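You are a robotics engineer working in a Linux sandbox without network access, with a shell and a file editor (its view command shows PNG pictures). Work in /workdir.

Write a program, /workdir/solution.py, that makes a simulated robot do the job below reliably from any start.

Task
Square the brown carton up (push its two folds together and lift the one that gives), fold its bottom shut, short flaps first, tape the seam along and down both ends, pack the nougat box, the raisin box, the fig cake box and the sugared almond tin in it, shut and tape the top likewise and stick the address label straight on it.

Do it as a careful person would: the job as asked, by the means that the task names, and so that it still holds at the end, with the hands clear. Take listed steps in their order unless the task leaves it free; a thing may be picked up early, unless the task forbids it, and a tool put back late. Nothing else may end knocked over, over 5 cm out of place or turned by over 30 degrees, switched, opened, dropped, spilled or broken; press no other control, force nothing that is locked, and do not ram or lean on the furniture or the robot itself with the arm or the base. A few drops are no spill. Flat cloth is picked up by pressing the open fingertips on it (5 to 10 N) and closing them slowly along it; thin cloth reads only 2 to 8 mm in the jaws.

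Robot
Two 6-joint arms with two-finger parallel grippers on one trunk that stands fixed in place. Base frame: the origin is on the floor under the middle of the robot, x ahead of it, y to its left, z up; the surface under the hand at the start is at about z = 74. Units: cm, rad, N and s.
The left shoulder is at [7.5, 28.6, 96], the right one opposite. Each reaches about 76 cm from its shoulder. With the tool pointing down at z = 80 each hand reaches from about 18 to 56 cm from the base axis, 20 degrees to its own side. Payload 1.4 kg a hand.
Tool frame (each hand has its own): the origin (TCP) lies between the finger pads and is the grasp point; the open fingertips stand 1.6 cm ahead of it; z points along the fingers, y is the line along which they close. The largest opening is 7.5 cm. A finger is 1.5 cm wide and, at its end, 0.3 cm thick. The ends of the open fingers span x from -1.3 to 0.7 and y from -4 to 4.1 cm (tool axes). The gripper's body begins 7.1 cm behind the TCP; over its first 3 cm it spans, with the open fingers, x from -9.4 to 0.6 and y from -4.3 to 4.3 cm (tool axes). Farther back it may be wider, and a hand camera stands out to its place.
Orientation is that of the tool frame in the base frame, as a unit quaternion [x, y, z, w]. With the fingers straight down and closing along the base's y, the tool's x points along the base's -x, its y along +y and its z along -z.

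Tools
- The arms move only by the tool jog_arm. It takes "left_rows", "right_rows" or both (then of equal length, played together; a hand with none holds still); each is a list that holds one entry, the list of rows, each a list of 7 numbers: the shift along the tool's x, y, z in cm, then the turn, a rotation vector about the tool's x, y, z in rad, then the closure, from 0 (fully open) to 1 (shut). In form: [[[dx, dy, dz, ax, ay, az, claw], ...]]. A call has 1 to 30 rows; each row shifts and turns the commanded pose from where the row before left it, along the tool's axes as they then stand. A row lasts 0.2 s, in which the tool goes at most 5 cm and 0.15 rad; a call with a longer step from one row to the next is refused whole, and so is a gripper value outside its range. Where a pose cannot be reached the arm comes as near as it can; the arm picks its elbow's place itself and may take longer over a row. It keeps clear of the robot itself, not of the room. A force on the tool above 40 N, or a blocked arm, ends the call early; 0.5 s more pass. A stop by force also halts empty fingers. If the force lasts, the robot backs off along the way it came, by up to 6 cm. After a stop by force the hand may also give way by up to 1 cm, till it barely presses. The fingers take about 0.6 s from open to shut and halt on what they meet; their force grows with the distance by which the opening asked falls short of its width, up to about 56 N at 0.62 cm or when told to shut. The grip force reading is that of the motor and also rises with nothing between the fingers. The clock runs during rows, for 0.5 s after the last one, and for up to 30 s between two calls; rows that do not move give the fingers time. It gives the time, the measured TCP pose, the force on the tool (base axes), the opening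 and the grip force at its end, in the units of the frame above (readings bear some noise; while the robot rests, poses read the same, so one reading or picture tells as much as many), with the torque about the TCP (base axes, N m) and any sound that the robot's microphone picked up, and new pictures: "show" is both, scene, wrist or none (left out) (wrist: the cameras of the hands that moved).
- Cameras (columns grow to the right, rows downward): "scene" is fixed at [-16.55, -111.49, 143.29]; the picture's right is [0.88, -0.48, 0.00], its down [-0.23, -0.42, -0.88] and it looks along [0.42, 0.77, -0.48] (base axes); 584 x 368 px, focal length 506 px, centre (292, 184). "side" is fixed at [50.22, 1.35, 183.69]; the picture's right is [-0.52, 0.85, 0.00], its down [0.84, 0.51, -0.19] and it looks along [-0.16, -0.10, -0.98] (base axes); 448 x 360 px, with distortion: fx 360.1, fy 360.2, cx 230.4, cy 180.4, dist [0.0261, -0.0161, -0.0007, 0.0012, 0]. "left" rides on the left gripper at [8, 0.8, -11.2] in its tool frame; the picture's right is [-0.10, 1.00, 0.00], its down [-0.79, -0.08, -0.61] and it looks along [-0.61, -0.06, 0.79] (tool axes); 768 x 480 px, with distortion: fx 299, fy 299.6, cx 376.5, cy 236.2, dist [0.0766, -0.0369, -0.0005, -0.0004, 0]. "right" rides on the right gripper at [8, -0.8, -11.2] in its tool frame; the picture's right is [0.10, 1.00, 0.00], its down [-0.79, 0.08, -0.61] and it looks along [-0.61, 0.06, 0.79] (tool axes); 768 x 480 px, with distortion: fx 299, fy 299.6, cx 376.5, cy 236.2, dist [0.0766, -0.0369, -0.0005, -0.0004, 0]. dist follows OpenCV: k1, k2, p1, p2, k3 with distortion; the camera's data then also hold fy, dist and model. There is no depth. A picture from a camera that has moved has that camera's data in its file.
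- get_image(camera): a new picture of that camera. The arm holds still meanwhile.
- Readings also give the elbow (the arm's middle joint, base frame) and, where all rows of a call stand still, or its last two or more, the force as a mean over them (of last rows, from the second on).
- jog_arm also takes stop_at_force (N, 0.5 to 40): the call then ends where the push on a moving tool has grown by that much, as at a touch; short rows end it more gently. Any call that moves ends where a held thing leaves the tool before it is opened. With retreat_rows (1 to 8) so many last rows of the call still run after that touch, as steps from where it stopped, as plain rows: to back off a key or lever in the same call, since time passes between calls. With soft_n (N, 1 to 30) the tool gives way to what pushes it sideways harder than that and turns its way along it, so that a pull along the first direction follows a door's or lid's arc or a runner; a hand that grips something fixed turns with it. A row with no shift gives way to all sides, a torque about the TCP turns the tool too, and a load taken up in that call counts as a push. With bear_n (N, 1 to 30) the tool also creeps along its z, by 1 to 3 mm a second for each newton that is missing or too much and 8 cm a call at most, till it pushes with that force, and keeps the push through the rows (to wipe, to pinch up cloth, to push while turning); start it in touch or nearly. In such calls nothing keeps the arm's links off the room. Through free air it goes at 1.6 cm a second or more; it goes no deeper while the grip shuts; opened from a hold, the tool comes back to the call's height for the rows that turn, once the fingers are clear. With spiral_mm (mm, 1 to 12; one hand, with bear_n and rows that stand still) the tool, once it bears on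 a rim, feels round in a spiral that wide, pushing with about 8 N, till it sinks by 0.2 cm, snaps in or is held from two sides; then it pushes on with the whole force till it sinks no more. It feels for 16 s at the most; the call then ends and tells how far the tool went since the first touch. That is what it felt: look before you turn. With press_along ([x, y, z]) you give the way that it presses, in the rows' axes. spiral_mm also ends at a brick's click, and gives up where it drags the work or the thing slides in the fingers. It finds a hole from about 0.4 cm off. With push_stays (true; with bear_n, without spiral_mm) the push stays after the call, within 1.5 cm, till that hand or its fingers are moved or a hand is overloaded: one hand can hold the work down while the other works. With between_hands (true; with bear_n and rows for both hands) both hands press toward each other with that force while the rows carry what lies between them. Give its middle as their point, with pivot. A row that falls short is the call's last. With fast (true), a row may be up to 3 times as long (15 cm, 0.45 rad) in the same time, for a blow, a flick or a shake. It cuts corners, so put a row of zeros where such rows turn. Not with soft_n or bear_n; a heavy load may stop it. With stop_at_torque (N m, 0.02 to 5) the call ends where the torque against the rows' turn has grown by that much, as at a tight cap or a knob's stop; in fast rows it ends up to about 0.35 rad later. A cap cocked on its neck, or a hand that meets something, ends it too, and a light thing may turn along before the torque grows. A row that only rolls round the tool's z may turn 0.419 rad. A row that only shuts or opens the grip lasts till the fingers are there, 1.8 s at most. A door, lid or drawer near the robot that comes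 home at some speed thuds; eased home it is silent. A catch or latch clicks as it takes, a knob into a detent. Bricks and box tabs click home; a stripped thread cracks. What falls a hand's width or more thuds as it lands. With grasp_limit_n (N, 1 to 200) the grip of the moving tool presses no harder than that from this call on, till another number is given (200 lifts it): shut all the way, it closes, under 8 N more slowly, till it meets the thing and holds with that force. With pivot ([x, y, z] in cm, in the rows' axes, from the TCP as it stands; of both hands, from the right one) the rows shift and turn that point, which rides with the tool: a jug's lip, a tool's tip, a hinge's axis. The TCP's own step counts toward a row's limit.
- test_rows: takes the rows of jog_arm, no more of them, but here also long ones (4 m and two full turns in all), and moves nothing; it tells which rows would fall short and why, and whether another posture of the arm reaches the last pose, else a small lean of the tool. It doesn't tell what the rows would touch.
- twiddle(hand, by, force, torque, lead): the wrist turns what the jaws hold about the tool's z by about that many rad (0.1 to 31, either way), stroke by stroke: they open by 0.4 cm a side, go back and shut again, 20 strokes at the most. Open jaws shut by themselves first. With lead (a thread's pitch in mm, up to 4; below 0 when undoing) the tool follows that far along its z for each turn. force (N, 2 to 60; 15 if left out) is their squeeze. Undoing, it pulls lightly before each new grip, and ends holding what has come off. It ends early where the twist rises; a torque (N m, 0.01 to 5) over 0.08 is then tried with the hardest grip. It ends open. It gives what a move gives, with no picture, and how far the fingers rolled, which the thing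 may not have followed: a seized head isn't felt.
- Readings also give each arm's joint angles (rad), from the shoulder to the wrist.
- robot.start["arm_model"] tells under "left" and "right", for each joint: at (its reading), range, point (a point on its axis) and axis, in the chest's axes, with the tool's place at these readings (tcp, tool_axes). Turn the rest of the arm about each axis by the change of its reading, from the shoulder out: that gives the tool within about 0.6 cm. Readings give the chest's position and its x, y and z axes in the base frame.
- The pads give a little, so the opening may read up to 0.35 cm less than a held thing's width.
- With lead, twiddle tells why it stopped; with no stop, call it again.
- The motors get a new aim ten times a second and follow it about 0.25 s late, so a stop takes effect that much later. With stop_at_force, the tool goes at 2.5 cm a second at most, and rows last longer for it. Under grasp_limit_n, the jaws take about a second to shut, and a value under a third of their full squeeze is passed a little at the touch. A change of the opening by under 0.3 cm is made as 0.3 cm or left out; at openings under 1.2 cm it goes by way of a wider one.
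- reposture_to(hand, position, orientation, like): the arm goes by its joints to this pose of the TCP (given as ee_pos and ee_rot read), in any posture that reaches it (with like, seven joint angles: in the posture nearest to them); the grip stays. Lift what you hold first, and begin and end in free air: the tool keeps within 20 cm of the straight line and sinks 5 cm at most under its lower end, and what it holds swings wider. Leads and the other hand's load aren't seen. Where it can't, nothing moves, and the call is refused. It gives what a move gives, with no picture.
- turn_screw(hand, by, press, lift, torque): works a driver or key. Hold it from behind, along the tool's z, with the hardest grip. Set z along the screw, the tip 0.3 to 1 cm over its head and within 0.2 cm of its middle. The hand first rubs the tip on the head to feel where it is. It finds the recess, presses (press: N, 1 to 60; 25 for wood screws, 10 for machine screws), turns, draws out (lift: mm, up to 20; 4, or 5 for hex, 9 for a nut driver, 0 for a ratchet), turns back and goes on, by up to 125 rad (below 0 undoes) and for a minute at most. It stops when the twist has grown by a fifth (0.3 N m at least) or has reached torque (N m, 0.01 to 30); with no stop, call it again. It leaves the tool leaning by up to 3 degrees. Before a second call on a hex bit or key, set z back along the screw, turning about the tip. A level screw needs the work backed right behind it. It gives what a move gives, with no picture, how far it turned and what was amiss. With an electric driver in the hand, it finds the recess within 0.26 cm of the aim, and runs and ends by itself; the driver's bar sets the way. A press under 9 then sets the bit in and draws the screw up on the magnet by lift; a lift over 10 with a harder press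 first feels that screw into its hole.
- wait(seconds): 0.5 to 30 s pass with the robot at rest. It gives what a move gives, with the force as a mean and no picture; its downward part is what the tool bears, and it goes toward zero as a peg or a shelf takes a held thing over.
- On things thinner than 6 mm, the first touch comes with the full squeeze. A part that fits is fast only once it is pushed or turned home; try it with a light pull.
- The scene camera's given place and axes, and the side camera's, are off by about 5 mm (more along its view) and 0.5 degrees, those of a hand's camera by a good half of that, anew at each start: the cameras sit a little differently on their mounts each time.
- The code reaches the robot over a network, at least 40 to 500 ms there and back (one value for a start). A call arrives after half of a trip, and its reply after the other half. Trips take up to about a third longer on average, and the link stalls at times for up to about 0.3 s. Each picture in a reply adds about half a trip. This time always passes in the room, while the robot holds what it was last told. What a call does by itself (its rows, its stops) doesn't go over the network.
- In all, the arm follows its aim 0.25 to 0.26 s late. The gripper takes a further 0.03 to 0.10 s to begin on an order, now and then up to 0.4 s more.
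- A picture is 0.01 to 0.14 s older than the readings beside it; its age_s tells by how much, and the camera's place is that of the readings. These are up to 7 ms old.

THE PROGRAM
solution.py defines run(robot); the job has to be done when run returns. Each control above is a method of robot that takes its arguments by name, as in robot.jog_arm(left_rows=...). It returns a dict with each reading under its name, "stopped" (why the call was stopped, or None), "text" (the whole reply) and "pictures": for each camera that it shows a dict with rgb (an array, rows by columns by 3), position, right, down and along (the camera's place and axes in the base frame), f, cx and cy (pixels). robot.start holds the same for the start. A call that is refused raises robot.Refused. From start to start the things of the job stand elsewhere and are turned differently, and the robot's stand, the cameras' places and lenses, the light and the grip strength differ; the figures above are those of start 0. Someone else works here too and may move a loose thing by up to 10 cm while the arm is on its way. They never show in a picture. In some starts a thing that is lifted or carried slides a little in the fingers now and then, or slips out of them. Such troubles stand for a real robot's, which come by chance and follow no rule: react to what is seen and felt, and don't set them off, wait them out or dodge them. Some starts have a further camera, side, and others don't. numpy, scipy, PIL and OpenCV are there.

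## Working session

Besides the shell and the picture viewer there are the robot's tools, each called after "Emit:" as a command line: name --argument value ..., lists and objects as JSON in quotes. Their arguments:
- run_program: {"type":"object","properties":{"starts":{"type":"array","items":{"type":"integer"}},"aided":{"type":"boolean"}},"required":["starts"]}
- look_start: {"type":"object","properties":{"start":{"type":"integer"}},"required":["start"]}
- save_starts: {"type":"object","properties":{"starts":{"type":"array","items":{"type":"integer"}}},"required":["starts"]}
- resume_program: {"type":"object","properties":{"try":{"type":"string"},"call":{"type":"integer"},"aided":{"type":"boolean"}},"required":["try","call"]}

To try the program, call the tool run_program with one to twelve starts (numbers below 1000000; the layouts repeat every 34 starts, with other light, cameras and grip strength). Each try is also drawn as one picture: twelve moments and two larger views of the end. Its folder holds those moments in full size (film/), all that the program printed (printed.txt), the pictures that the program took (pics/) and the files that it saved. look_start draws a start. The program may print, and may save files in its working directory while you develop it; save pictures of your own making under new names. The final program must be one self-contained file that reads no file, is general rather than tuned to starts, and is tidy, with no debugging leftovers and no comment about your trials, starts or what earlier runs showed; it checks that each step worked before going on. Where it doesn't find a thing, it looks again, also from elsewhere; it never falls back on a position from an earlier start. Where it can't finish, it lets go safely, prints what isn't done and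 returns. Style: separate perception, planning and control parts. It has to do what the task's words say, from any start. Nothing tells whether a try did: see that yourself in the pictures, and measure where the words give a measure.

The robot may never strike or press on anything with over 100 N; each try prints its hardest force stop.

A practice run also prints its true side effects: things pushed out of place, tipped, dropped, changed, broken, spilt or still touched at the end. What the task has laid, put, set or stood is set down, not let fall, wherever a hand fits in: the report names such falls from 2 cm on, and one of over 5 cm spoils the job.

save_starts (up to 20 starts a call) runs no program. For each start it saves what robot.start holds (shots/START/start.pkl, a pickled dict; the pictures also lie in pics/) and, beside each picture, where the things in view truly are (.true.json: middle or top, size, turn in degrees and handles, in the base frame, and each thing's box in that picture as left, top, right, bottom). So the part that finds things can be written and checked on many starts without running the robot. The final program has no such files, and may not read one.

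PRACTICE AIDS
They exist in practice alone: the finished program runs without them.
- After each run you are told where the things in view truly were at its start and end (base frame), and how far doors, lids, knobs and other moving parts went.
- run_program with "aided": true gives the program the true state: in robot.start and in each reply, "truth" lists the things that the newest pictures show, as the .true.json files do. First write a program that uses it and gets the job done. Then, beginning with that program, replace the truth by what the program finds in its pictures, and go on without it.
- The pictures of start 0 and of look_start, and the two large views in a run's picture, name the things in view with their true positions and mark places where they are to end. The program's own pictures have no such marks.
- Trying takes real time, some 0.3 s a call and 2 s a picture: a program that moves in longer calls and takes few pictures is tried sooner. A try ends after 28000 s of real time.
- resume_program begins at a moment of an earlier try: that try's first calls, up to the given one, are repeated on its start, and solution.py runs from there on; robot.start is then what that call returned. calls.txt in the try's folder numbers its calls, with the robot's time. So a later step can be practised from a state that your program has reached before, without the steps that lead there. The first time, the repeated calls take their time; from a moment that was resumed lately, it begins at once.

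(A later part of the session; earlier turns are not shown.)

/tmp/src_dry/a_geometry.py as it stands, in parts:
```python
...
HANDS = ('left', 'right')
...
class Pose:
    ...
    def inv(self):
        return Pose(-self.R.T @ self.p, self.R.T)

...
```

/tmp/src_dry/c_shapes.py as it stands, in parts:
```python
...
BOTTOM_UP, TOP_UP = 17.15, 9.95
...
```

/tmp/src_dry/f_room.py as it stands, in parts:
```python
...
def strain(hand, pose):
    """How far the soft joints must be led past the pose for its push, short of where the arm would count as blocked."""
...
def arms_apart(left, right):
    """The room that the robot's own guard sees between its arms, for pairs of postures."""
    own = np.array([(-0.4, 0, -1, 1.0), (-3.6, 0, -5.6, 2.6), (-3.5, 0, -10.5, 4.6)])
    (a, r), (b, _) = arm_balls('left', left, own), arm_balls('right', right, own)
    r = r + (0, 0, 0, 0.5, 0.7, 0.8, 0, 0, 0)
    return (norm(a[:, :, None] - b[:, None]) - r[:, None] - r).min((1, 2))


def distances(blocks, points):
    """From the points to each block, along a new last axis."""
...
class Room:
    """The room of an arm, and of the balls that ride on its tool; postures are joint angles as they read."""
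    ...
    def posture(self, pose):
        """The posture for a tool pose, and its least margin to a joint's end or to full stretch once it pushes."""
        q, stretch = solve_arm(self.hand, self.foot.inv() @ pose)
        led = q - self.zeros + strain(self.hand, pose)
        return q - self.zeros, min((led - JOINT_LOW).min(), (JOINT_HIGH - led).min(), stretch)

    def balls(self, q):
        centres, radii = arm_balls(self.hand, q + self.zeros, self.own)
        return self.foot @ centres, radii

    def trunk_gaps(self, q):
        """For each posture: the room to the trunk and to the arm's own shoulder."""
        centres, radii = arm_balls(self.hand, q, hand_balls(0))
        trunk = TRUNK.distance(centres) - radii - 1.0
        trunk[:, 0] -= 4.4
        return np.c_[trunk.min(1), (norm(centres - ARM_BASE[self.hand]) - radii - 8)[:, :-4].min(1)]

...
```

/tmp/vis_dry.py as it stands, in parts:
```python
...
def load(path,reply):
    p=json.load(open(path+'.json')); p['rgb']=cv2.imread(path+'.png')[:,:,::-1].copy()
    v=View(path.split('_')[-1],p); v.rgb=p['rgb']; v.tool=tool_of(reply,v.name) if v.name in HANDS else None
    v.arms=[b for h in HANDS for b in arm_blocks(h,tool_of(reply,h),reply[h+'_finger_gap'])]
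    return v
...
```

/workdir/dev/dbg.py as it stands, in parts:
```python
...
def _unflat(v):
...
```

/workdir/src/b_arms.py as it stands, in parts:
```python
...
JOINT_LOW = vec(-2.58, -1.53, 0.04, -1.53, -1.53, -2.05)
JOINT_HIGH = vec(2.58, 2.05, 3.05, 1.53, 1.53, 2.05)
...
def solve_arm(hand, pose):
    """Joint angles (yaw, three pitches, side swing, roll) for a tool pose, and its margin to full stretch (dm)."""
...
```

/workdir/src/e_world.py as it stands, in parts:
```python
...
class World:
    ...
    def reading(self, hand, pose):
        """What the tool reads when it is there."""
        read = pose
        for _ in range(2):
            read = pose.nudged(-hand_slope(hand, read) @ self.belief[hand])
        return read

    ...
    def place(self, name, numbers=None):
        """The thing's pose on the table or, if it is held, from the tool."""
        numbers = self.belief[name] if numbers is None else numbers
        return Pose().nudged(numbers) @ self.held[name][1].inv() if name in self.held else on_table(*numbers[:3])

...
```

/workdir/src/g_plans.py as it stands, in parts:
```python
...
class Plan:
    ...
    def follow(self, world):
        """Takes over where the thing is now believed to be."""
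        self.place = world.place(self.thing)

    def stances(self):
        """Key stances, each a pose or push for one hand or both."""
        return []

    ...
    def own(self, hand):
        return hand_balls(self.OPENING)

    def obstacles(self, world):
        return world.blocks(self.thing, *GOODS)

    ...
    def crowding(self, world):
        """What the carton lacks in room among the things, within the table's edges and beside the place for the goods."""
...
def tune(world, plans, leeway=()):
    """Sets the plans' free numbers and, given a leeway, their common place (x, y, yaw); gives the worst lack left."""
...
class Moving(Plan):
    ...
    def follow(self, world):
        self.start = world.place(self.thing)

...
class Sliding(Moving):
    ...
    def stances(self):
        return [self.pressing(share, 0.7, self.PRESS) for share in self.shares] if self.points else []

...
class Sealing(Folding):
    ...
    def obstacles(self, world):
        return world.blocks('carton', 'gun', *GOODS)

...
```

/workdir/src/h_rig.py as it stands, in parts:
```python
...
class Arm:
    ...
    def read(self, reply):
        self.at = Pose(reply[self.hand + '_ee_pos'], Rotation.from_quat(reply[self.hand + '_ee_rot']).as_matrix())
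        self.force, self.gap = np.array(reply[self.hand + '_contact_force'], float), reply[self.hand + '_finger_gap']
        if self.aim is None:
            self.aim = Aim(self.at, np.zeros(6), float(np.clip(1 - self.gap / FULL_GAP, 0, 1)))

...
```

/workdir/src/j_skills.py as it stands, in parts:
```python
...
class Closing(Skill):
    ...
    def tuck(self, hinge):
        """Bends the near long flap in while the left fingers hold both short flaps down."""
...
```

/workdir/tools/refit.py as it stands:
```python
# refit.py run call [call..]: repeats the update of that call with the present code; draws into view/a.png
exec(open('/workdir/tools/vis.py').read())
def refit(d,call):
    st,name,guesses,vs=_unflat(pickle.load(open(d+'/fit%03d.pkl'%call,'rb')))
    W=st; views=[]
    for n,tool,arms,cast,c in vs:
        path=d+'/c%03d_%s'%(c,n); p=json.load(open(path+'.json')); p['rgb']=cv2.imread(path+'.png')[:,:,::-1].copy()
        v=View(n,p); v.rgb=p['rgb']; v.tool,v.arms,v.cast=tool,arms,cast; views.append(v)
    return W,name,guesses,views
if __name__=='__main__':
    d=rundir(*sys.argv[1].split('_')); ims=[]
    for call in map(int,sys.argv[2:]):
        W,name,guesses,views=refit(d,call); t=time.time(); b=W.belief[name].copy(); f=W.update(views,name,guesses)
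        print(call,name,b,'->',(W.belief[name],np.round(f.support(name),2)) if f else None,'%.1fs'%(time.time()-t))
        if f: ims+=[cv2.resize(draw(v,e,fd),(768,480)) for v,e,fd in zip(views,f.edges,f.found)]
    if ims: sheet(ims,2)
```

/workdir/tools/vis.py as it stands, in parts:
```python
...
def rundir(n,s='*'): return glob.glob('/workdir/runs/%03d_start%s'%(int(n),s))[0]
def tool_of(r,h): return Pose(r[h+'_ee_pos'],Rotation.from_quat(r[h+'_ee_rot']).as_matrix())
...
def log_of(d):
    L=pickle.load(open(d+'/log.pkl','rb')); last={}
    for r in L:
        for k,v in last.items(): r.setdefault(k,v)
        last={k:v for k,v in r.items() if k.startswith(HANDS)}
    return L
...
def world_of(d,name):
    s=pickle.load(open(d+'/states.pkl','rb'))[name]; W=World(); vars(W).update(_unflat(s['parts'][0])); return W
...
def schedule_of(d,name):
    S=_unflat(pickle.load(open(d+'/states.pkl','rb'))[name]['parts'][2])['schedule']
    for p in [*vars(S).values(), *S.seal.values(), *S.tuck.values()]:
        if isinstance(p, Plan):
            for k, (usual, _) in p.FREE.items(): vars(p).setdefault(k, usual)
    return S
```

```bash
cd /workdir && cat tools/legs.py tools/tape.py; python3 tools/tape.py 119_53 886 917 | cut -c1-200
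```

```text
# legs.py run call.. : the carton's faces, rectified (12 px a cm), from the pictures of these fits
__name__='x'
exec(open('/workdir/tools/refit.py').read())
d=rundir(*sys.argv[1].split('_')); ims=[]
for call in map(int,sys.argv[2:]):
    W,name,guesses,views=refit(d,call); f=W.update(views,name,guesses); B=W.blocks_of('carton')
    for i in (0,6):
        wall=B[i]; best=None
        for v in views:
            cam=W.camera(v)[0]; n=wall.pose.R[:,0]; c=unit(cam.p-wall.pose.p)@n
            u,w=np.meshgrid(np.arange(-96,96)/12,np.arange(66,-66,-1)/12); P=wall.pose@np.stack([0*u+0.18,u,w],-1); uv=v.project(P.reshape(-1,3),cam)
            s=c*v.inside(uv).mean()*(1-v.hidden(uv,norm(P.reshape(-1,3)-cam.p)).mean())/norm(cam.p-wall.pose.p)
            if c>0.1 and s>1e-4 and (best is None or s>best[0]): best=s,cv2.remap(v.rgb[:,:,::-1].copy(),uv.reshape(*u.shape,2).astype(np.float32),None,cv2.INTER_CUBIC)
        if best:
            im=cv2.resize(best[1],None,fx=1.6,fy=1.6)
            for z in range(-5,6): cv2.line(im,(0,int((66+12*z)*1.6)),(14 if z%5 else 40,int((66+12*z)*1.6)),(255,255,255))
            ims.append(text(im,'%d w%d'%(call,i)))
sheet(ims,4)
# tape.py run a b: roller against the true carton
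exec(open('/workdir/tools/vis.py').read())
d=rundir(*sys.argv[1].split('_')); L=log_of(d); S=pickle.load(open(d+'/states.pkl','rb')); np.set_printoptions(precision=1)
F=sorted(glob.glob(d+'/fit*.pkl')); Ws=[(int(f[-7:-4]),_unflat(pickle.load(open(f,'rb')))[0]) for f in F]; Ws=[(c,w) for c,w in Ws if 'gun' in w.held]
for r in L:
    if int(sys.argv[2])<=r['call']<=int(sys.argv[3]) and r['name']!='get_image' and Ws:
        W=min(Ws,key=lambda cw:abs(cw[0]-r['call']))[1]
        T=truth_of(r); st=true_state(T); tl=lambda h:(lambda t:t.nudged(hand_slope(h,t)@r['flaws'][h]))(tool_of(r,h))
        G=tl('right')@W.place('gun')@GUN_ROLLER; o='%d %s'%(r['call'],[w for w in r['where'].split() if not w.startswith('roll')][0].split(':')[0][-9:])
        if st:
            M=st[0]; up=M.R[2,2]>0; K=Pose(M.p,M.R if up else M.R@rot(X,180)); K=K if K.R[0,0]>0 else K.spun(180)
            o+=' c%s y%.0f tip%.1f roller%s'%(M.p[:2],K.yaw,math.degrees(math.asin(K.R[2,0])),K.inv()@G.p-Z*5.0)+' fl%s'%(st[2] if up else st[3])[1::2].round()
        else: o+=' abs%s'%G.p
        if 'red tape gun' in T: o+=' gun%s'%(T['red tape gun']['centre']-G@vec(-13.6,4.8,0))
        print((o+' s%.0f F%s l%.1f %s'%(math.degrees(math.asin(G.R[0,0])),np.round(r['right_contact_force']).astype(int),(tl('left')@EDGE)[2]-74,r.get('heard') or '')).replace('[ ','[').replace('  ',' ').replace('. ',' '))
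888 approach c[48.1 -13.9] y1 tip-0.0 roller[14.9 0.7 3.1] fl[52 51.] gun[-0.4 -0.5 -0.4] s36 F[2 -1 -4] l16.6 
889 approach c[48.1 -13.9] y1 tip-0.0 roller[14.8 0.8 3.1] fl[52 51.] gun[-0.4 -0.5 -0.4] s36 F[0 -1 -5] l16.6 
890 approach c[48.1 -13.9] y1 tip-0.0 roller[14.8 0.9 3.1] fl[52 51.] gun[-0.4 -0.5 -0.4] s36 F[1 0 -5] l16.9 
891 tape c[48.1 -13.9] y1 tip-0.0 roller[14.8 0.9 3.1] fl[55 51.] gun[-0.4 -0.6 -0.3] s36 F[0 -1 -4] l13.6 
892 tape c[48.1 -13.9] y1 tip0.0 roller[14.8 0.9 3.1] fl[77 71.] gun[-0.4 -0.6 -0.3] s36 F[0 0 -4] l11.0 
893 tape c[48.1 -13.9] y1 tip0.0 roller[14.8 0.9 3.1] fl[78 71.] gun[-0.4 -0.6 -0.4] s36 F[0 0 -4] l11.0 
894 tape c[48.1 -13.9] y1 tip0.0 roller[14.8 0.9 3.2] fl[90 86.] gun[-0.4 -0.6 -0.4] s36 F[1 0 -5] l9.7 
895 tape c[48.1 -13.9] y1 tip0.0 roller[14.8 0.9 3.2] fl[90 86.] gun[-0.4 -0.5 -0.4] s36 F[1 0 -5] l9.8 
896 y_far_leg c[48.1 -13.9] y1 tip0.0 roller[14.9 1.1 1.6] fl[90 86.] gun[-0.4 -0.5 -0.2] s28 F[-2 0 -4] l9.8 
897 y_far_leg c[48.1 -13.9] y1 tip0.0 roller[15.1 1.1 -2.8] fl[90 86.] gun[-0.5 -0.5 -0.3] s18 F[-2 0 -5] l9.8 
898 lay_leg c[48.1 -13.9] y1 tip0.0 roller[14.2 0.7 -4.8] fl[90 86.] gun[-1.4 -0.4 -0.6] s13 F[0 0 -5] l9.8 
899 lay_leg c[48.1 -13.9] y1 tip0.0 roller[13  0.2 -6.3] fl[90 86.] gun[-0.9 -0.1 0.7] s10 F[1 0 -5] l9.8 
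900 lay_leg c[48.1 -13.9] y1 tip0.0 roller[13.8 0.2 -3.3] fl[90 86.] gun[-1.2 -0 -0.5] s13 F[2 0 -5] l9.8 
901 lay_leg c[48.1 -13.9] y1 tip0.0 roller[16.1 0.2 -0.7] fl[90 86.] gun[-2 -0.1 -3.9] s19 F[3 0 -4] l9.8 rip, snap, rip
902 lay_leg c[48.1 -13.9] y1 tip0.0 roller[13.9 0.2 -7.3] fl[90 86.] gun[-1.3 -0.1 -0.5] s11 F[3 0 -5] l9.8 snap, rip, snap, rip
903 lay_leg c[48.1 -13.9] y1 tip0.0 roller[13.8 0.4 -2 ] fl[90 86.] gun[-1.3 -0.2 -0.7] s14 F[0 0 -6] l9.8 snap, rip
904 lay_leg c[48.1 -13.9] y1 tip0.0 roller[9.8 0.8 -3 ] fl[90 86.] gun[1.2 -0.2 2.9] s9 F[7 -1 -4] l9.8 
905 y_far_leg c[48.1 -13.9] y1 tip0.0 roller[11  0  2.5] fl[90 86.] gun[-0.5 -0 -0.2] s30 F[2 0 -4] l9.8 
906 y_far_leg c[48.1 -13.9] y1 tip0.0 roller[11.5 0.2 2.2] fl[90 86.] gun[-0.5 -0 -0.2] s33 F[3 1 -1] l9.8 
911 y_far_leg c[48.1 -13.9] y1 tip0.0 roller[12.2 0  1 ] fl[90 86.] gun[-0.4 -0.3 -0 ] s35 F[0 0 -3] l9.7 rip
912 y_far_leg c[48.1 -13.9] y1 tip0.0 roller[11.3 -0.1 2.1] fl[90 86.] gun[-0.4 -0.1 -0.1] s37 F[2 0 -2] l9.7 
913 y_far_leg c[48.1 -13.9] y1 tip0.0 roller[11.3 -0  2.1] fl[90 86.] gun[-0.3 -0.2 -0.1] s38 F[3 0 -2] l9.7 
914 lay_seam c[48.1 -13.9] y1 tip0.0 roller[11.8 -0.6 0.9] fl[90 86.] gun[-0.2 -0.3 0.1] s37 F[1 0 -1] l9.7 
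915 lay_seam c[48.1 -13.9] y1 tip0.0 roller[11.2 -1.5 1.1] fl[90 86.] gun[-0.1 -0.4 0.1] s36 F[7 0 0] l9.7 
916 lay_seam c[48.1 -13.9] y1 tip0.0 roller[3.6 -0.9 1.5] fl[90 86.] gun[-0.2 -0.5 0.3] s28 F[2 -3 5] l9.7 
917 back_off c[48.1 -13.9] y1 tip0.0 roller[3.4 -0.8 1.5] fl[90 87.] gun[-0.2 -0.6 0.3] s28 F[1 -3 4] l9.8 
```

```bash
cd /workdir && cat tools/calls.py; python3 tools/calls.py 119_53 895 917 r | cut -c1-220; cat src/b_arms.py
```

```text
# calls.py run a b [hand]: the log between two calls
exec(open('/workdir/tools/vis.py').read())
d=rundir(*sys.argv[1].split('_')); L=log_of(d); hs=[h for h in HANDS if len(sys.argv)<5 or h[0] in sys.argv[4]]
np.set_printoptions(precision=1)
for r in L:
    if int(sys.argv[2])<=r['call']<=int(sys.argv[3]) and r['name']!='get_image':
        o=[]
        for h in hs:
            if h+'_rows' in r['args'] or len(hs)==1:
                t=tool_of(r,h); t=t.nudged(hand_slope(h,t)@r['flaws'][h])
                o.append('%s tip%s e%s F%s g%.1f'%(h[0],t@TIP-Z*74,r['err'][h],np.round(r[h+'_contact_force']).astype(int),r[h+'_finger_gap']))
        print(r['call'],' '.join(w for w in r['where'].split()[:2]),' '.join(o).replace('[ ','[').replace('  ',' ').replace('. ',' '),r.get('heard') or '')
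895 tape:2622 insist:2164 r tip[55.5 -11.7 28.4] e[0 0 0.1] F[1 0 -5] g2.2 
896 roll:2589 lay_far_leg:2649 r tip[57.7 -11.5 27.7] e[-0 -0.3 -0.3] F[-2 0 -4] g2.2 
897 roll:2590 lay_far_leg:2649 r tip[60.7 -11.5 24 ] e[-0.1 -0.3 -0.2] F[-2 0 -5] g2.2 
898 roll:2590 lay_leg:2638 r tip[61.4 -11.8 22.1] e[-0.1 0.1 0.7] F[0 0 -5] g2.2 
899 roll:2590 lay_leg:2638 r tip[61.1 -11.7 20.7] e[1 0.1 2.2] F[1 0 -5] g2.2 
900 roll:2590 lay_leg:2638 r tip[61 -11.7 23.7] e[0.2 0.1 -0.8] F[2 0 -5] g2.2 
901 roll:2590 roll_on_wall:2596 r tip[61.6 -11.6 26.1] e[-3 -0.1 -3.6] F[3 0 -4] g2.2 rip, snap, rip
902 roll:2590 roll_on_wall:2596 r tip[61.7 -11.6 19.7] e[2.1 0.1 3.3] F[3 0 -5] g2.2 snap, rip, snap, rip
903 roll:2590 roll_on_wall:2596 r tip[60.8 -11.4 24.9] e[0.1 -0.2 -0.4] F[0 0 -6] g2.2 snap, rip
904 roll:2590 roll_on_wall:2596 r tip[58.2 -11.3 24 ] e[4 -0.5 2.2] F[7 -1 -4] g2.2 
905 roll:2590 lay_far_leg:2651 r tip[53.5 -12.1 28.6] e[-0.9 0.2 -2.1] F[2 0 -4] g2.2 
906 roll:2590 lay_far_leg:2651 r tip[53.1 -11.9 28 ] e[-1.3 0 -1.9] F[3 1 -1] g2.2 
911 roll:2589 lay_far_leg:2653 r tip[53.4 -11.9 26.5] e[0.4 -0  0.2] F[0 0 -3] g2.2 rip
912 roll:2590 lay_far_leg:2653 r tip[51.7 -12  27.3] e[-0.5 0.1 -0.4] F[2 0 -2] g2.2 
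913 roll:2590 lay_far_leg:2653 r tip[51.4 -11.9 27.2] e[-0.4 0 -0.5] F[3 0 -2] g2.2 
914 roll:2590 lay_seam:2657 r tip[52.3 -12  26 ] e[-1.5 0.6 0.3] F[1 0 -1] g2.2 
915 roll:2590 lay_seam:2657 r tip[51.9 -12.2 26.2] e[-4.1 1.5 -0.2] F[7 0 0] g2.2 
916 roll:2590 lay_seam:2657 r tip[46.5 -11.6 27.5] e[-0.1 0.9 -0.5] F[2 -3 5] g2.2 
917 back_off:2186 insist:2168 r tip[46.4 -11.6 27.5] e[3.2 -0.3 0.5] F[1 -3 4] g2.2 


# ======================================================================================================================
# The arms' build
# ======================================================================================================================
ARM_BASE = {'left': vec(6, 30, 96), 'right': vec(6, -30, 96)}
UPPER_ARM, FOREARM, FOREARM_BEND = 26.4, math.hypot(24.5, 6.0), math.atan2(6.0, 24.5)
JOINT_LOW = vec(-2.58, -1.53, 0.04, -1.53, -1.53, -2.05)
JOINT_HIGH = vec(2.58, 2.05, 3.05, 1.53, 1.53, 2.05)
JOINT_STIFFNESS = vec(80, 80, 80, 10, 10, 10) * 100
WRIST = vec(-4.4, 0, -16.63)
TIP = vec(-0.25, 0, 1.6)
FULL_GAP = 7.5


def solve_arm(hand, pose):
    """Joint angles (yaw, three pitches, side swing, roll) for a tool pose, and its margin to full stretch (dm)."""
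    base = ARM_BASE[hand]
    wrist = pose @ WRIST
    yaw = math.atan2(wrist[1] - base[1], wrist[0] - base[0])
    c, s = math.cos(yaw), math.sin(yaw)
    M = np.array([[c, s, 0], [-s, c, 0], [0, 0, 1]]) @ pose.R * (-1, 1, -1)
    pitch, roll = math.atan2(M[0, 2], M[2, 2]), math.atan2(M[1, 0], M[1, 1])
    swing = -math.asin(min(max(M[1, 2], -1), 1))
    r = math.hypot(*(wrist - base)[:2]) - 2 + 7.4 * math.sin(pitch)
    h = wrist[2] - base[2] + 7.4 * math.cos(pitch)
    span = math.hypot(r, h)
    bend = math.acos(min(max((span ** 2 - UPPER_ARM ** 2 - FOREARM ** 2) / (2 * UPPER_ARM * FOREARM), -1), 0.997))
    lean = math.atan2(r, h) - math.atan2(FOREARM * math.sin(bend), UPPER_ARM + FOREARM * math.cos(bend))
    elbow = bend + FOREARM_BEND
    q = vec(yaw, lean, elbow, (pitch - lean - elbow + 2 * math.pi) % (2 * math.pi) - math.pi, swing, roll)
    return q, (UPPER_ARM + FOREARM - span) / 10


def joint_axes(hand, q):
    """Axes of the six joints, a point on each, and the tool's pose."""
    R = from_rotvec(Z * q[0])
    side, out = R[:, 1], R[:, 0]
    shoulder = ARM_BASE[hand] + 2 * out
    elbow = shoulder + UPPER_ARM * (out * math.sin(q[1]) + Z * math.cos(q[1]))
    a = q[1] + q[2] - FOREARM_BEND
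    joint4 = elbow + FOREARM * (out * math.sin(a) + Z * math.cos(a))
    R = R @ from_rotvec(Y * (q[1] + q[2] + q[3] - math.pi))
    wrist, swing_axis = joint4 - 7.4 * R[:, 2], R[:, 0]
    R = R @ from_rotvec(X * q[4]) @ from_rotvec(Z * q[5])
    return (np.array([Z, side, side, side, swing_axis, R[:, 2]]),
            np.array([ARM_BASE[hand], shoulder, elbow, joint4, wrist, wrist]), Pose(wrist, R * (-1, 1, -1)) @ Pose(-WRIST))


def tool_pose(hand, q):
    return joint_axes(hand, q)[2]


def within_reach(hand, pose):
    """The pose itself, or one near it that the joints can take."""
    q, stretch = solve_arm(hand, pose)
    kept = np.clip(q, JOINT_LOW + 0.005, JOINT_HIGH - 0.005)
    return pose if stretch > 0.004 and (kept == q).all() else tool_pose(hand, kept)


def turns(axis, angles):
    """Rotation matrices about a base axis (0, 1 or 2) for many angles."""
    i, j = (axis + 1) % 3, (axis + 2) % 3
    R = np.zeros((len(angles), 3, 3))
    R[:, axis, axis], R[:, i, i], R[:, j, j] = 1, np.cos(angles), np.cos(angles)
    R[:, j, i], R[:, i, j] = np.sin(angles), -np.sin(angles)
    return R


def hand_balls(gap):
    """Balls (x, y, z, radius, in tool axes) that cover the gripper and, last, its camera."""
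    finger = [(-0.25, 0.15, 1.1, 0.6), (-0.4, 0.3, -0.3, 0.9), (-2, 0.3, -0.6, 0.7), (-0.6, 0.6, -2.6, 1.1),
              (-3.6, 0.6, -2.6, 1.0), (-0.7, 1.0, -5.2, 1.3), (-3.5, 1.0, -5.2, 1.3), (-6, 0.9, -4.7, 1.2), (-8.4, 1.0, -6, 1.2)]
    body = [(x, y, -8.3, 1.7) for x in (-0.9, -4.4, -7.9) for y in (-2.9, 0, 2.9)]
    rest = [(-4.4, 0, -12, 3.1), (0.5, 0, -12.3, 1.2), (4.2, 0, -12.3, 1.2), (8.4, 0, -12, 2.1)]
    fingers = [(x, side * (y + gap / 2), z, r) for x, y, z, r in finger for side in (1, -1)]
    return np.array([(-4.4, 0, -10, 3.0)] + fingers + body + rest, float)


def arm_balls(hand, q, own):
    """Centres (n, m, 3) and radii (m) of balls that cover what rides on the tool and the arm, for n postures."""
    q = np.atleast_2d(q)
    R = turns(2, q[:, 0])
    out = R[:, :, 0]
    way = lambda a: out * np.sin(a)[:, None] + Z * np.cos(a)[:, None]
    elbow = ARM_BASE[hand] + 2 * out + UPPER_ARM * way(q[:, 1])
    joint4 = elbow + FOREARM * way(q[:, 1] + q[:, 2] - FOREARM_BEND)
    R = R @ turns(1, q[:, 1:4].sum(1) - math.pi)
    wrist = joint4 - 7.4 * R[:, :, 2]
    links = [wrist, wrist + 5.6 * R[:, :, 0], joint4, 0.7 * joint4 + 0.3 * elbow, 0.4 * joint4 + 0.6 * elbow, elbow]
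    R = R @ turns(0, q[:, 4]) @ turns(2, q[:, 5]) * (-1, 1, -1)
    tool = wrist[:, None] + (own[:, :3] - WRIST) @ R.transpose(0, 2, 1)
    return np.concatenate([tool, np.stack(links, 1)], 1), np.r_[own[:, 3], 4.2, 4.2, 5.2, 3.6, 3.8, 5.0]


def arm_blocks(hand, tool, gap):
    """Blocks that cover an arm, for what it hides in a picture."""
    _, shoulder, elbow, joint4, wrist, _ = joint_axes(hand, solve_arm(hand, tool)[0])[1]
    links = [(ARM_BASE[hand] - 10 * Z, shoulder, 9), (shoulder, elbow, 9), (elbow, joint4, 9), (joint4, wrist, 9),
             (wrist, tool @ vec(-4.4, 0, -11), 7)]
    blocks = [Block(Pose((a + b) / 2, aim(b - a, X + 0.1 * Y)), (d, d, norm(b - a) + 6), form=DRUM) for a, b, d in links]
    parts = [((-4.4, 0, -8.2), (10.4, 10.4, 3.2))]
    for x, z, wide, thick, long in ((-0.6, 0.4, 2.4, 0.9, 2.6), (-1.6, -2, 4.4, 1.7, 2.4), (-3.8, -5, 9, 2.7, 3.8)):
        parts += [((x, side * (gap + thick - 0.1) / 2, z), (wide, thick, long)) for side in (1, -1)]
    return blocks + [Block(tool @ Pose(at), size) for at, size in parts]
```

```bash
cd /workdir && cat > /tmp/a.py <<'EOF'
exec(open('/workdir/tools/vis.py').read())
np.set_printoptions(precision=2)
d=rundir('119','53'); L=log_of(d)
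for r in L:
    if 896<=r['call']<=916 and r['name']=='jog_arm' and 'right_rows' in r['args']:
        rows=np.array(r['args']['right_rows'][0]); t=tool_of(r,'right'); q,st=solve_arm('right',t)
        print(r['call'],len(rows),'sum',rows[:,:6].sum(0),'q',np.array(r['right_joint angles']),'st%.2f'%st,r['time'],[k for k in r if 'reach' in k])
EOF
python3 /tmp/a.py
```

```text
896 5 sum [-3.08  0.61  1.52  0.08  0.    0.16] q [0.01 0.73 0.   1.18 0.71 0.51 1.54] st0.56 1545.3 []
897 7 sum [-4.41  0.65  2.17  0.08 -0.    0.17] q [0.01 1.02 0.   0.76 1.01 0.51 1.54] st0.17 1547.4 []
898 4 sum [-1.41 -0.28  0.5   0.07 -0.    0.13] q [0.01 1.3  0.   0.28 1.34 0.52 1.5 ] st-0.00 1549.0 []
899 2 sum [ 0.55  0.03 -0.17  0.    0.    0.  ] q [0.01 1.35 0.   0.23 1.38 0.52 1.51] st-0.00 1550.1 []
900 2 sum [ 1.26 -0.   -0.56 -0.    0.   -0.  ] q [0.01 1.28 0.   0.25 1.38 0.52 1.51] st0.00 1551.3 []
901 7 sum [ 0.03 -1.25  0.5   0.06  0.01  0.15] q [0.01 1.19 0.   0.34 1.27 0.52 1.51] st0.01 1553.4 []
902 5 sum [-3.31  1.19  1.46 -0.03 -0.   -0.09] q [0.01 1.35 0.   0.26 1.32 0.52 1.52] st-0.00 1555.2 []
903 6 sum [ 5.49 -0.13 -2.56 -0.01  0.01  0.01] q [0.01 1.19 0.   0.39 1.31 0.53 1.53] st0.02 1557.1 []
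904 5 sum [ 0.77 -1.42 -0.55 -0.05  0.01 -0.1 ] q [0.01 0.97 0.   0.85 1.11 0.51 1.56] st0.24 1558.8 []
905 9 sum [ 3.61 -3.57 -2.72 -0.13 -0.02 -0.3 ] q [-0.    0.54  0.    1.45  0.63  0.51  1.51] st0.91 1561.4 []
906 2 sum [-0.68 -1.58  0.57  0.    0.    0.  ] q [0.   0.51 0.   1.53 0.52 0.5  1.51] st1.04 1562.5 []
911 3 sum [-1.82 -0.22  1.04 -0.03 -0.03 -0.04] q [0.   0.52 0.   1.59 0.42 0.52 1.52] st1.13 1565.9 []
912 4 sum [ 2.29 -0.98 -1.23 -0.01 -0.   -0.03] q [0.   0.43 0.   1.7  0.35 0.52 1.52] st1.30 1567.5 []
913 2 sum [ 0.06 -0.53  0.09  0.    0.    0.  ] q [0.   0.42 0.   1.72 0.32 0.52 1.52] st1.35 1568.6 []
914 4 sum [-3.13 -2.24  1.52  0.09 -0.05  0.16] q [0.   0.46 0.   1.68 0.36 0.55 1.5 ] st1.28 1570.1 []
915 3 sum [ 1.3  -1.73 -0.42  0.07 -0.03  0.11] q [0.01 0.43 0.   1.69 0.4  0.59 1.5 ] st1.29 1571.5 []
916 4 sum [ 2.72 -3.93 -0.51  0.05 -0.    0.07] q [0.02 0.26 0.   1.84 0.52 0.61 1.55] st1.56 1573.0 []
```

```bash
cd /workdir && cat tools/vis.py | sed -n 1,200p; sed -n 60,143p src/f_room.py
```

```text
import sys,json,glob,pickle,time,os
os.environ.setdefault('OPENBLAS_NUM_THREADS','1')
for _f in sorted(glob.glob('/workdir/src/[a-z]_*.py')): exec(compile(open(_f).read(),_f,'exec'))
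np.set_printoptions(precision=2,suppress=True,linewidth=200)
def rundir(n,s='*'): return glob.glob('/workdir/runs/%03d_start%s'%(int(n),s))[0]
def tool_of(r,h): return Pose(r[h+'_ee_pos'],Rotation.from_quat(r[h+'_ee_rot']).as_matrix())
def load(path,reply):
    p=json.load(open(path+'.json')); p['rgb']=cv2.imread(path+'.png')[:,:,::-1].copy()
    v=View(path.split('_')[-1],p); v.rgb=p['rgb']; v.tool=tool_of(reply,v.name) if v.name in HANDS else None
    v.arms=[b for h in HANDS for b in arm_blocks(h,tool_of(reply,h),reply[h+'_finger_gap'])]
    return v
def things(s):
    T={}
    for f in [f for k in range(s%34,1000,34) for f in glob.glob('/workdir/shots/%d/pics/*.true.json'%k)]:
        j=json.load(open(f))
        for t in (j if isinstance(j,list) else j['things']): T[t['name']]=t
    return T
def draw(view,e,found=None,scale=1,hid=True):
    im=cv2.resize(view.rgb[:,:,::-1],None,fx=scale,fy=scale,interpolation=cv2.INTER_CUBIC)
    if hid:
        g=np.stack(np.meshgrid(np.arange(im.shape[1]),np.arange(im.shape[0])),-1)/scale
        m=view.hidden(g,np.median(e.distance) if len(e.distance) else 200); im[m,0]=np.minimum(im[m,0].astype(int)+70,255)
    for i,(u,a,o) in enumerate(zip(e.uv,e.along,e.outer)):
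        f=1 if found is None else found[i]
        col=((0,255,0) if o else (255,255,0)) if f>0.35 else ((0,0,255) if o else (255,0,255))
        cv2.line(im,*[tuple((((u+k*a+0.5)*scale-0.5)*16).round().astype(int).tolist()) for k in (-.3,.3)],col,1,cv2.LINE_AA,4)
    return im
def sheet(ims,cols,s=1,path='/workdir/view/a.png'):
    w,h=int(ims[0].shape[1]*s),int(ims[0].shape[0]*s)
    ims=[cv2.resize(i,(w,h),interpolation=cv2.INTER_AREA) for i in ims]
    while len(ims)%cols: ims.append(ims[0]*0)
    cv2.imwrite(path,np.vstack([np.hstack(ims[i:i+cols]) for i in range(0,len(ims),cols)]))
def text(im,s): cv2.putText(im,s,(4,20),0,.7,(0,255,255),2); return im
def log_of(d):
    L=pickle.load(open(d+'/log.pkl','rb')); last={}
    for r in L:
        for k,v in last.items(): r.setdefault(k,v)
        last={k:v for k,v in r.items() if k.startswith(HANDS)}
    return L
def start_views(s):
    r=pickle.load(open('/workdir/shots/%d/start.pkl'%s,'rb')); V={}
    for n,p in r['pictures'].items():
        v=V[n]=View(n,p); v.tool=tool_of(r,n) if n in HANDS else None; v.rgb=p['rgb']; v.arms=[b for h in HANDS for b in arm_blocks(h,tool_of(r,h),r[h+'_finger_gap'])]
    return r,V
def true_flat(T):
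    t=T['brown carton back wall']; return on_table(*t['centre'][:2],heading(-np.array(t['axis'])))@Pose((0,4,0))
def true_blocks(T):
    b=lying_carton(true_flat(T)@Pose(Y*3.5))
    if 'address label' in T: t=T['address label']; b+=feeder_blocks(on_table(*t['centre'][:2],t['yaw']+90))
    for n in GOODS:
        if n in T: b+=goods_blocks(n,on_table(*T[n]['centre'][:2],T[n]['yaw']))
    return b
def truth_of(r):
    return {t['name'].replace('brown carton ', '').replace('brown carton', 'front wall'):t for t in r.get('truth') or []}
def true_state(T):
    """middle pose (z toward top), shear, top flaps, bottom flaps; None if too few parts"""
    th=next((T[k]['now'] for k in ('left wall','right wall') if k in T),None)
    if th is None: return None
    cs=cos_sin; d=vec(-cs(th)[0],cs(th)[1],0); n=vec(cs(th)[1],cs(th)[0],0)
    mid={'front':(vec(0,-7.5,0),-Y),'back':(vec(0,-7.5,0)+15*d,Y),'left':(vec(11,-7.5,0)+7.5*d,n),'right':(vec(-11,-7.5,0)+7.5*d,-n)}
    a,b=[],[]
    for w,(c,out) in mid.items():
        if w+' wall' in T: a.append(c); b.append(T[w+' wall']['centre'])
        for end,sg in (('bottom',-1),('top',1)):
            t=T.get('%s %s flap'%(w,end))
            if t:
                co,si=cs(t['now']); a.append(c+Z*sg*((4.8 if w in('front','back') else 4.4)+3.75*co)-out*3.75*si); b.append(t['centre'])
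    if len(a)<4: return None
    a,b=np.array(a),np.array(b,float); R=Rotation.align_vectors(b-b.mean(0),a-a.mean(0))[0].as_matrix(); K=Pose(b.mean(0)-R@a.mean(0),R)
    fl=lambda end:np.array([T.get('%s %s flap'%(w,end),{}).get('now',np.nan) for w in ('left','back','right','front')])
    return K@Pose((-7.5*cs(th)[0],-7.5+7.5*cs(th)[1],0)),90-th,fl('top'),fl('bottom')
def upright(st):
    """x,y,yaw,shear,upper flaps; height; lower flaps"""
    M,sh,top,bot=st
    if M.R[2,2]>0.97: return np.r_[M.p[:2],M.yaw,sh,top],M.p[2]-74,bot
    if M.R[2,2]<-0.97: return np.r_[M.p[:2],M.yaw,-sh,bot[[0,3,2,1]]],M.p[2]-74,top[[0,3,2,1]]

def oracle(s,goods=True):
    """a world with the true layout"""
    S=pickle.load(open('/workdir/tools/surv_s.pkl','rb'))[s%34]; T=things(s); W=World()
    if s%34==8: S['table'][1]=55
    S['gun']=np.array(S['gun'])-(0,0,3.5)
    for n in ('table','gun','poster'): W.put(n,LOOKS[n][0],S[n],[.3]*3)
    F=true_flat(T)@Pose(Y*3.5); W.put('carton',lying_carton,(*F.p[:2],F.yaw),[.3]*3)
    t=T['address label']; W.put('feeder',feeder_blocks,(*t['centre'][:2],wrap(t['yaw']+90)),[.3]*3)
    for n in GOODS if goods else ():
        if n in T: W.put(n,LOOKS[n][0],(*T[n]['centre'][:2],T[n]['yaw']),[.3]*3)
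    return W

exec(open('/workdir/dev/dbg.py').read().split('#FLAT')[1])
def world_of(d,name):
    s=pickle.load(open(d+'/states.pkl','rb'))[name]; W=World(); vars(W).update(_unflat(s['parts'][0])); return W
def view_of(d,call,W):
    L=log_of(d); f=glob.glob(d+'/c%03d_*.png'%call)[0][:-4]; r=L[[x['call'] for x in L].index(call)]
    v=load(f,r); v.arms=[b for h in HANDS for b in arm_blocks(h,W.tool(h,tool_of(r,h)),r[h+'_finger_gap'])]
    if v.name in HANDS:
        k=v.tool@W.tool(v.name,v.tool).inv(); v.arms=[Block(k@b.pose,2*b.half,None,b.form) for b in v.arms]
    W.balance(v); return v
def schedule_of(d,name):
    S=_unflat(pickle.load(open(d+'/states.pkl','rb'))[name]['parts'][2])['schedule']
    for p in [*vars(S).values(), *S.seal.values(), *S.tuck.values()]:
        if isinstance(p, Plan):
            for k, (usual, _) in p.FREE.items(): vars(p).setdefault(k, usual)
    return S
        self.zeros, self.floor = flaws[:6], world.floor
        self.foot = Pose(ARM_BASE[hand] + flaws[8:], from_rotvec((*flaws[6:8], 0))) @ Pose(-ARM_BASE[hand])

    def posture(self, pose):
        """The posture for a tool pose, and its least margin to a joint's end or to full stretch once it pushes."""
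        q, stretch = solve_arm(self.hand, self.foot.inv() @ pose)
        led = q - self.zeros + strain(self.hand, pose)
        return q - self.zeros, min((led - JOINT_LOW).min(), (JOINT_HIGH - led).min(), stretch)

    def balls(self, q):
        centres, radii = arm_balls(self.hand, q + self.zeros, self.own)
        return self.foot @ centres, radii

    def trunk_gaps(self, q):
        """For each posture: the room to the trunk and to the arm's own shoulder."""
        centres, radii = arm_balls(self.hand, q, hand_balls(0))
        trunk = TRUNK.distance(centres) - radii - 1.0
        trunk[:, 0] -= 4.4
        return np.c_[trunk.min(1), (norm(centres - ARM_BASE[self.hand]) - radii - 8)[:, :-4].min(1)]

    def gaps(self, q):
        """For each posture: the room to the trunk, the shoulder, the table, each block and the other balls."""
        centres, radii = self.balls(q)
        d = [centres[..., 2:] - self.floor]
        if self.blocks:
            d.append(distances(self.blocks, centres))
        if self.others is not None:
            d.append((norm(centres[:, :, None] - self.others[0]) - self.others[1]).min(-1, keepdims=True) - 2.0)
        return np.c_[self.trunk_gaps(q), (np.concatenate(d, -1) - radii[:, None]).min(1)]

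    def route(self, start, goal, spare):
        """Postures from start to goal that keep the spare room, save near ends that have less; None if none are found."""
        ends = np.array([start, goal])
        spare = np.r_[np.minimum(spare, (1.0, 1.0, 3.0)), np.full(self.gaps(ends).shape[1] - 3, spare)]
        slack = np.minimum(self.gaps(ends) - 0.3, spare)
        weight = vec(40, 40, 30, 22, 18, 12)
        length = lambda a, b: norm((a - b) * weight)

        def advance(a, b):
            q = np.linspace(a, b, int(length(a, b) / 1.2) + 2)
            need = np.minimum(spare, (slack + 0.2 * length(q[:, None], ends)[..., None]).min(1))
            hit = np.flatnonzero((self.gaps(q) < need).any(1))
            return q[max(hit[0] - 2, 0)] if len(hit) else b

        if advance(start, goal) is goal:
            return [start, goal]
        random, trees = np.random.default_rng(1), [[[start]], [[goal]]]
        nearest = lambda tree, q: tree[length(np.array([branch[-1] for branch in tree]), q).argmin()]
        lifted = [solve_arm(self.hand, tool_pose(self.hand, q).shifted(Z * z))[0] for z in (4, 8, 13) for q in (goal, start)]
        for i in range(700):
            a, b = trees if i % 2 else trees[::-1]
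            q = a[random.integers(len(a))][-1] + random.normal(size=6) / weight * random.choice([2, 5, 12])
            q = np.clip(lifted[i] if i < len(lifted) else q, JOINT_LOW + vec(1, 1, 5, 1, 1, 1) * 0.1, JOINT_HIGH - 0.1)
            branch = nearest(a, q)
            q = advance(branch[-1], q)
            if length(q, branch[-1]) > 1:
                a.append(branch + [q])
                branch = nearest(b, q)
                met = advance(branch[-1], q)
                if met is q:
                    path = a[-1] + branch[::-1]
                    return shortened(path if i % 2 else path[::-1], lambda p, q: advance(p, q) is q, random)
                if length(met, branch[-1]) > 2:
                    b.append(branch + [met])
        return None

    def paced(self, path):
        """Tool readings, a row apart, along a path of postures; slower at its ends and where there is little room."""
        q = np.concatenate([np.linspace(a, b, 24, endpoint=False) for a, b in zip(path, path[1:])] + [path[-1:]])
        poses = [tool_pose(self.hand, angles) for angles in q]
        steps = np.c_[[a.gap(b) for a, b in zip(poses, poses[1:])], abs(np.diff(q, axis=0)).max(1)] / (4, 0.135, 0.16)
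        cost = np.r_[0, np.cumsum(steps.max(1) / np.clip(self.gaps(q[1:])[:, 2:].min(1) / 6, 0.35, 1) + 1e-9)]
        marks = np.cumsum(np.r_[0.5, np.ones(max(math.ceil(cost[-1]) - 1, 0)), 0.5])
        at = marks / marks[-1] * cost[-1]
        return [tool_pose(self.hand, angles) for angles in np.array([np.interp(at, cost, joint) for joint in q.T]).T]


def shortened(path, free, random):
    for _ in range(50):
        i, j = np.sort(random.uniform(0, len(path) - 1, 2))
        a, b = (path[int(t)] + (path[int(t) + 1] - path[int(t)]) * (t % 1) for t in (i, j))
        if int(j) > int(i) and free(a, b):
            path = path[:int(i) + 1] + [a, b] + path[int(j) + 1:]
    return path
```

```bash
cd /workdir && cat > tools/lacks.py <<'EOF'
# lacks.py RUN.. : the schedule's places and lacks, and the binding terms of the seal stations
exec(open('/workdir/tools/vis.py').read())
np.set_printoptions(precision=1)
def terms(p,W,top=4):
    st=p.stances(); blocks=p.obstacles(W); out=[]; led={}
    for h in HANDS:
        poses={i:s[h] for i,s in enumerate(st) if h in s}
        if not poses: continue
        room=Room(W,h,p.own(h),blocks); q,m=map(np.array,zip(*map(room.posture,poses.values())))
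        L=q+[strain(h,x) for x in poses.values()]; led[h]=dict(zip(poses,L)); c,r=room.balls(q)
        tg=room.trunk_gaps(L).min(1); th=(distances(blocks,c).min(-1)-r).min(1)
        for j,i in enumerate(poses):
            stx=solve_arm(h,room.foot.inv()@poses[i])[1]; k=np.argmin(np.r_[np.minimum(L[j]-JOINT_LOW,JOINT_HIGH-L[j]),stx])
            out+=[((0.16-m[j])/0.04,'%s%d:%s'%(h[0],i,'st' if k==6 else 'J%d'%k)),((1.5-tg[j])/.5,'%s%d:trunk'%(h[0],i)),((p.SPARE-th[j])/p.SPARE*4,'%s%d:thing'%(h[0],i))]
    for i,s in enumerate(st):
        if len(s)==2: out.append(((p.APART-arms_apart(led['left'][i],led['right'][i])[0])/0.6,'%d:apart'%i))
    cr=p.crowding(W)
    if len(cr): out.append((cr.max(),'crowd%d'%(cr.argmax()%3)))
    return ' '.join('%s=%.1f'%(n,v) for v,n in sorted(out,reverse=True)[:top] if v>0.2)
if __name__=='__main__':
  for a in sys.argv[1:]:
    d=rundir(*a.split('_')); S=schedule_of(d,'1'); W=world_of(d,'1')
    print(a,'layout',int(a.split('_')[1])%34)
    for n,p in [('sq',S.square),('tB',S.tuck[BOTTOM_UP]),('tT',S.tuck[TOP_UP]),('sB',S.seal[BOTTOM_UP]),('sT',S.seal[TOP_UP]),('top',S.topple),('ri',S.right),('pk',S.pack)]:
        print('  %-3s (%.1f %.1f %.0f) lack %.1f'%(n,*p.place.p[:2],p.place.yaw,p.lack),terms(p,W),{k:round(getattr(p,k),1) for k in ('grip_tilt','grip_along','shift') if n[0]=='s' and n!='sq'} or '')
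EOF
python3 tools/lacks.py 119_53 119_50 119_36 119_88 119_78
```

```text
119_53 layout 19
  sq  (50.7 -30.1 -21) lack 2.4 crowd0=2.4 r3:J2=2.3 
  tB  (38.3 -5.3 63) lack 2.3 r13:J4=0.3 r12:trunk=0.2 
  tT  (40.4 -0.9 69) lack 0.2 r12:J2=0.2 
  sB  (45.2 -13.9 -3) lack 0.3 r16:J2=0.3 r0:J2=0.2 {'grip_tilt': np.float64(29.2), 'grip_along': np.float64(-18.5), 'shift': np.float64(8.0)}
  sT  (48.3 -13.8 -3) lack 2.0 r14:J2=2.0 r15:J2=1.9 crowd0=1.3 r1:trunk=1.3 {'grip_tilt': np.float64(21.8), 'grip_along': np.float64(-18.5), 'shift': np.float64(7.1)}
  top (51.9 -16.1 11) lack 0.6 crowd0=0.6 l3:st=0.6 l6:trunk=0.4 
  ri  (39.4 -8.9 10) lack 0.2  
  pk  (38.2 -0.4 57) lack 0.0  
119_50 layout 16
  sq  (47.1 -31.3 -29) lack 1.8 r3:J2=1.8 crowd0=1.4 
  tB  (38.5 -11.5 62) lack 1.8 r13:J4=1.8 l10:J5=0.3 l4:st=0.2 
  tT  (36.7 0.1 72) lack 0.2 crowd0=0.2 
  sB  (42.9 -13.5 -2) lack 0.2  {'grip_tilt': np.float64(28.9), 'grip_along': np.float64(-18.5), 'shift': np.float64(8.3)}
  sT  (46.2 -12.9 -3) lack 2.0 r14:J2=2.0 crowd0=1.5 r7:st=1.4 r2:trunk=0.8 {'grip_tilt': np.float64(26.6), 'grip_along': np.float64(-18.0), 'shift': np.float64(8.8)}
  top (52.8 -14.0 3) lack 0.4 l6:trunk=0.4 l3:st=0.3 crowd0=0.2 
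  ri  (39.9 -14.1 7) lack 0.1  
  pk  (35.5 2.4 58) lack 0.1  
119_36 layout 2
  sq  (50.5 -32.6 -27) lack 1.1 r3:J2=1.1 l1:thing=0.5 crowd0=0.4 
  tB  (36.8 -9.8 64) lack 1.6 r13:J4=1.6 
  tT  (36.9 -0.2 73) lack 0.3 r12:J2=0.3 crowd0=0.2 
  sB  (44.3 -12.7 -3) lack 0.2  {'grip_tilt': np.float64(29.3), 'grip_along': np.float64(-18.5), 'shift': np.float64(8.2)}
  sT  (46.7 -12.9 -3) lack 1.6 r14:J2=1.6 r7:st=0.8 r15:J2=0.7 r1:J4=0.5 {'grip_tilt': np.float64(31.3), 'grip_along': np.float64(-18.6), 'shift': np.float64(10.1)}
  top (52.2 -14.0 5) lack 0.5 r6:J2=0.5 crowd0=0.4 l3:st=0.2 
  ri  (41.3 -13.8 5) lack 0.2  
  pk  (36.9 4.4 62) lack 0.1  
119_88 layout 20
  sq  (44.9 -8.0 -26) lack 4.6 crowd0=4.6 r3:trunk=3.2 r2:trunk=0.9 l3:J3=0.5 
  tB  (38.4 -2.3 65) lack 3.2  
  tT  (41.5 -3.1 63) lack 0.0  
  sB  (39.5 -3.4 11) lack 0.9 r7:st=0.9 r1:trunk=0.8 crowd0=0.7 r0:trunk=0.6 {'grip_tilt': np.float64(24.6), 'grip_along': np.float64(-18.2), 'shift': np.float64(8.6)}
  sT  (44.4 -2.5 7) lack 3.8 r7:st=3.8 r1:trunk=3.0 r2:trunk=2.9 r13:J5=2.5 {'grip_tilt': np.float64(23.7), 'grip_along': np.float64(-18.2), 'shift': np.float64(9.0)}
  top (51.4 0.2 -0) lack 0.1  
  ri  (43.8 -2.2 11) lack 0.0  
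  pk  (40.0 -2.5 55) lack 0.0  
119_78 layout 10
  sq  (47.6 -19.3 -15) lack 1.6 crowd0=1.6 l0:J5=0.7 r3:trunk=0.7 
  tB  (39.4 -3.1 65) lack 0.5  
  tT  (42.0 -3.6 65) lack 0.0  
  sB  (42.4 -10.1 3) lack 0.5 r16:J2=0.5 r0:J2=0.2 {'grip_tilt': np.float64(28.7), 'grip_along': np.float64(-18.5), 'shift': np.float64(7.7)}
  sT  (47.4 -20.4 -9) lack 2.4 r0:J2=2.4 r15:J2=2.2 r1:trunk=1.9 crowd0=1.7 {'grip_tilt': np.float64(19.9), 'grip_along': np.float64(-18.6), 'shift': np.float64(5.8)}
  top (50.8 -2.9 -2) lack 3.6 crowd0=3.6 r6:trunk=2.0 l6:trunk=1.1 
  ri  (44.0 -4.6 10) lack 0.0  
  pk  (40.0 -2.5 55) lack 0.0  
```

```bash
cd /workdir && cat > /tmp/a.py <<'EOF'
__name__='x'
exec(open('/workdir/tools/lacks.py').read())
for a,call in (('119_53',887),):
    d=rundir(*a.split('_')); S=schedule_of(d,'24'); W=world_of(d,'24'); p=copy.copy(S.seal[TOP_UP])
    print(terms(p,W,9))
    p.follow(W); print(terms(p,W,9)); tune(W,[p]); print({k:round(float(getattr(p,k)),1) for k in p.FREE},terms(p,W,9))
    W=_unflat(pickle.load(open(d+'/fit%03d.pkl'%call,'rb')))[0]; p.follow(W); print(terms(p,W,9))
    room=Room(W,'right',p.own('right'))
    for i in (7,8,9,13,14,15,16,17): 
        s=p.stances()[i]['right']; print(i,solve_arm('right',W.reading('right',s)),room.posture(s)[1])
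    print(W.belief['right'])
EOF
python3 /tmp/a.py
```

```text
r15:J2=1.9 r14:J2=1.9 19:apart=1.2 crowd0=1.1 r7:st=1.1 r16:J2=0.8 r0:J2=0.5 r1:trunk=0.3 20:apart=0.2
r7:st=8.1 r8:st=5.7 r1:trunk=3.3 crowd0=2.6 19:apart=1.2 r0:J2=0.8 20:apart=0.5
{'lean': 20.0, 'weigh_tilt': 48.0, 'weigh_x': -6.5, 'weigh_yaw': -14.0, 'grip_tilt': 31.3, 'grip_along': -17.6, 'shift': 7.2, 'side_lean': 40.0} r7:st=7.7 r8:st=5.3 r1:trunk=3.3 crowd0=2.6 19:apart=1.3 r0:J2=0.8 20:apart=0.5
r7:st=7.7 r8:st=5.3 r1:trunk=3.3 crowd0=2.6 19:apart=1.2 r0:J2=0.8 20:apart=0.5
7 (array([ 0. ,  1.3,  0.3,  1.4,  1. , -1.5]), -0.1484263073276196) -0.1482476369659139
8 (array([ 0. ,  1.3,  0.3,  1.4,  1. , -1.5]), -0.05259567268847718) -0.052321275409234855
9 (array([ 0. ,  0.5,  1.6,  0.5,  1. , -1.5]), 1.2030913640410232) 0.5090586158513586
13 (array([-0. , -0.5,  2.7,  0.3,  1.1, -1.5]), 3.342357368740012) 0.3625329627341545
14 (array([-0. , -0.6,  2.8,  0.2,  1.1, -1.5]), 3.7607909538079527) 0.21627317088169873
15 (array([-0. , -0.2,  2.9, -0.5,  1.1, -1.5]), 3.916998146852366) 0.15372284209468834
16 (array([-0. , -0. ,  2.9, -0.7,  1.1, -1.5]), 3.925937484826097) 0.18206449441675598
17 (array([-0. , -0.1,  2.6,  0.1,  1. , -1.5]), 3.231456734612641) 0.4337251940241016
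[-0.   0.   0.   0.   0.  -0.   0.  -0.   1.4  0.2 -0.3]
```

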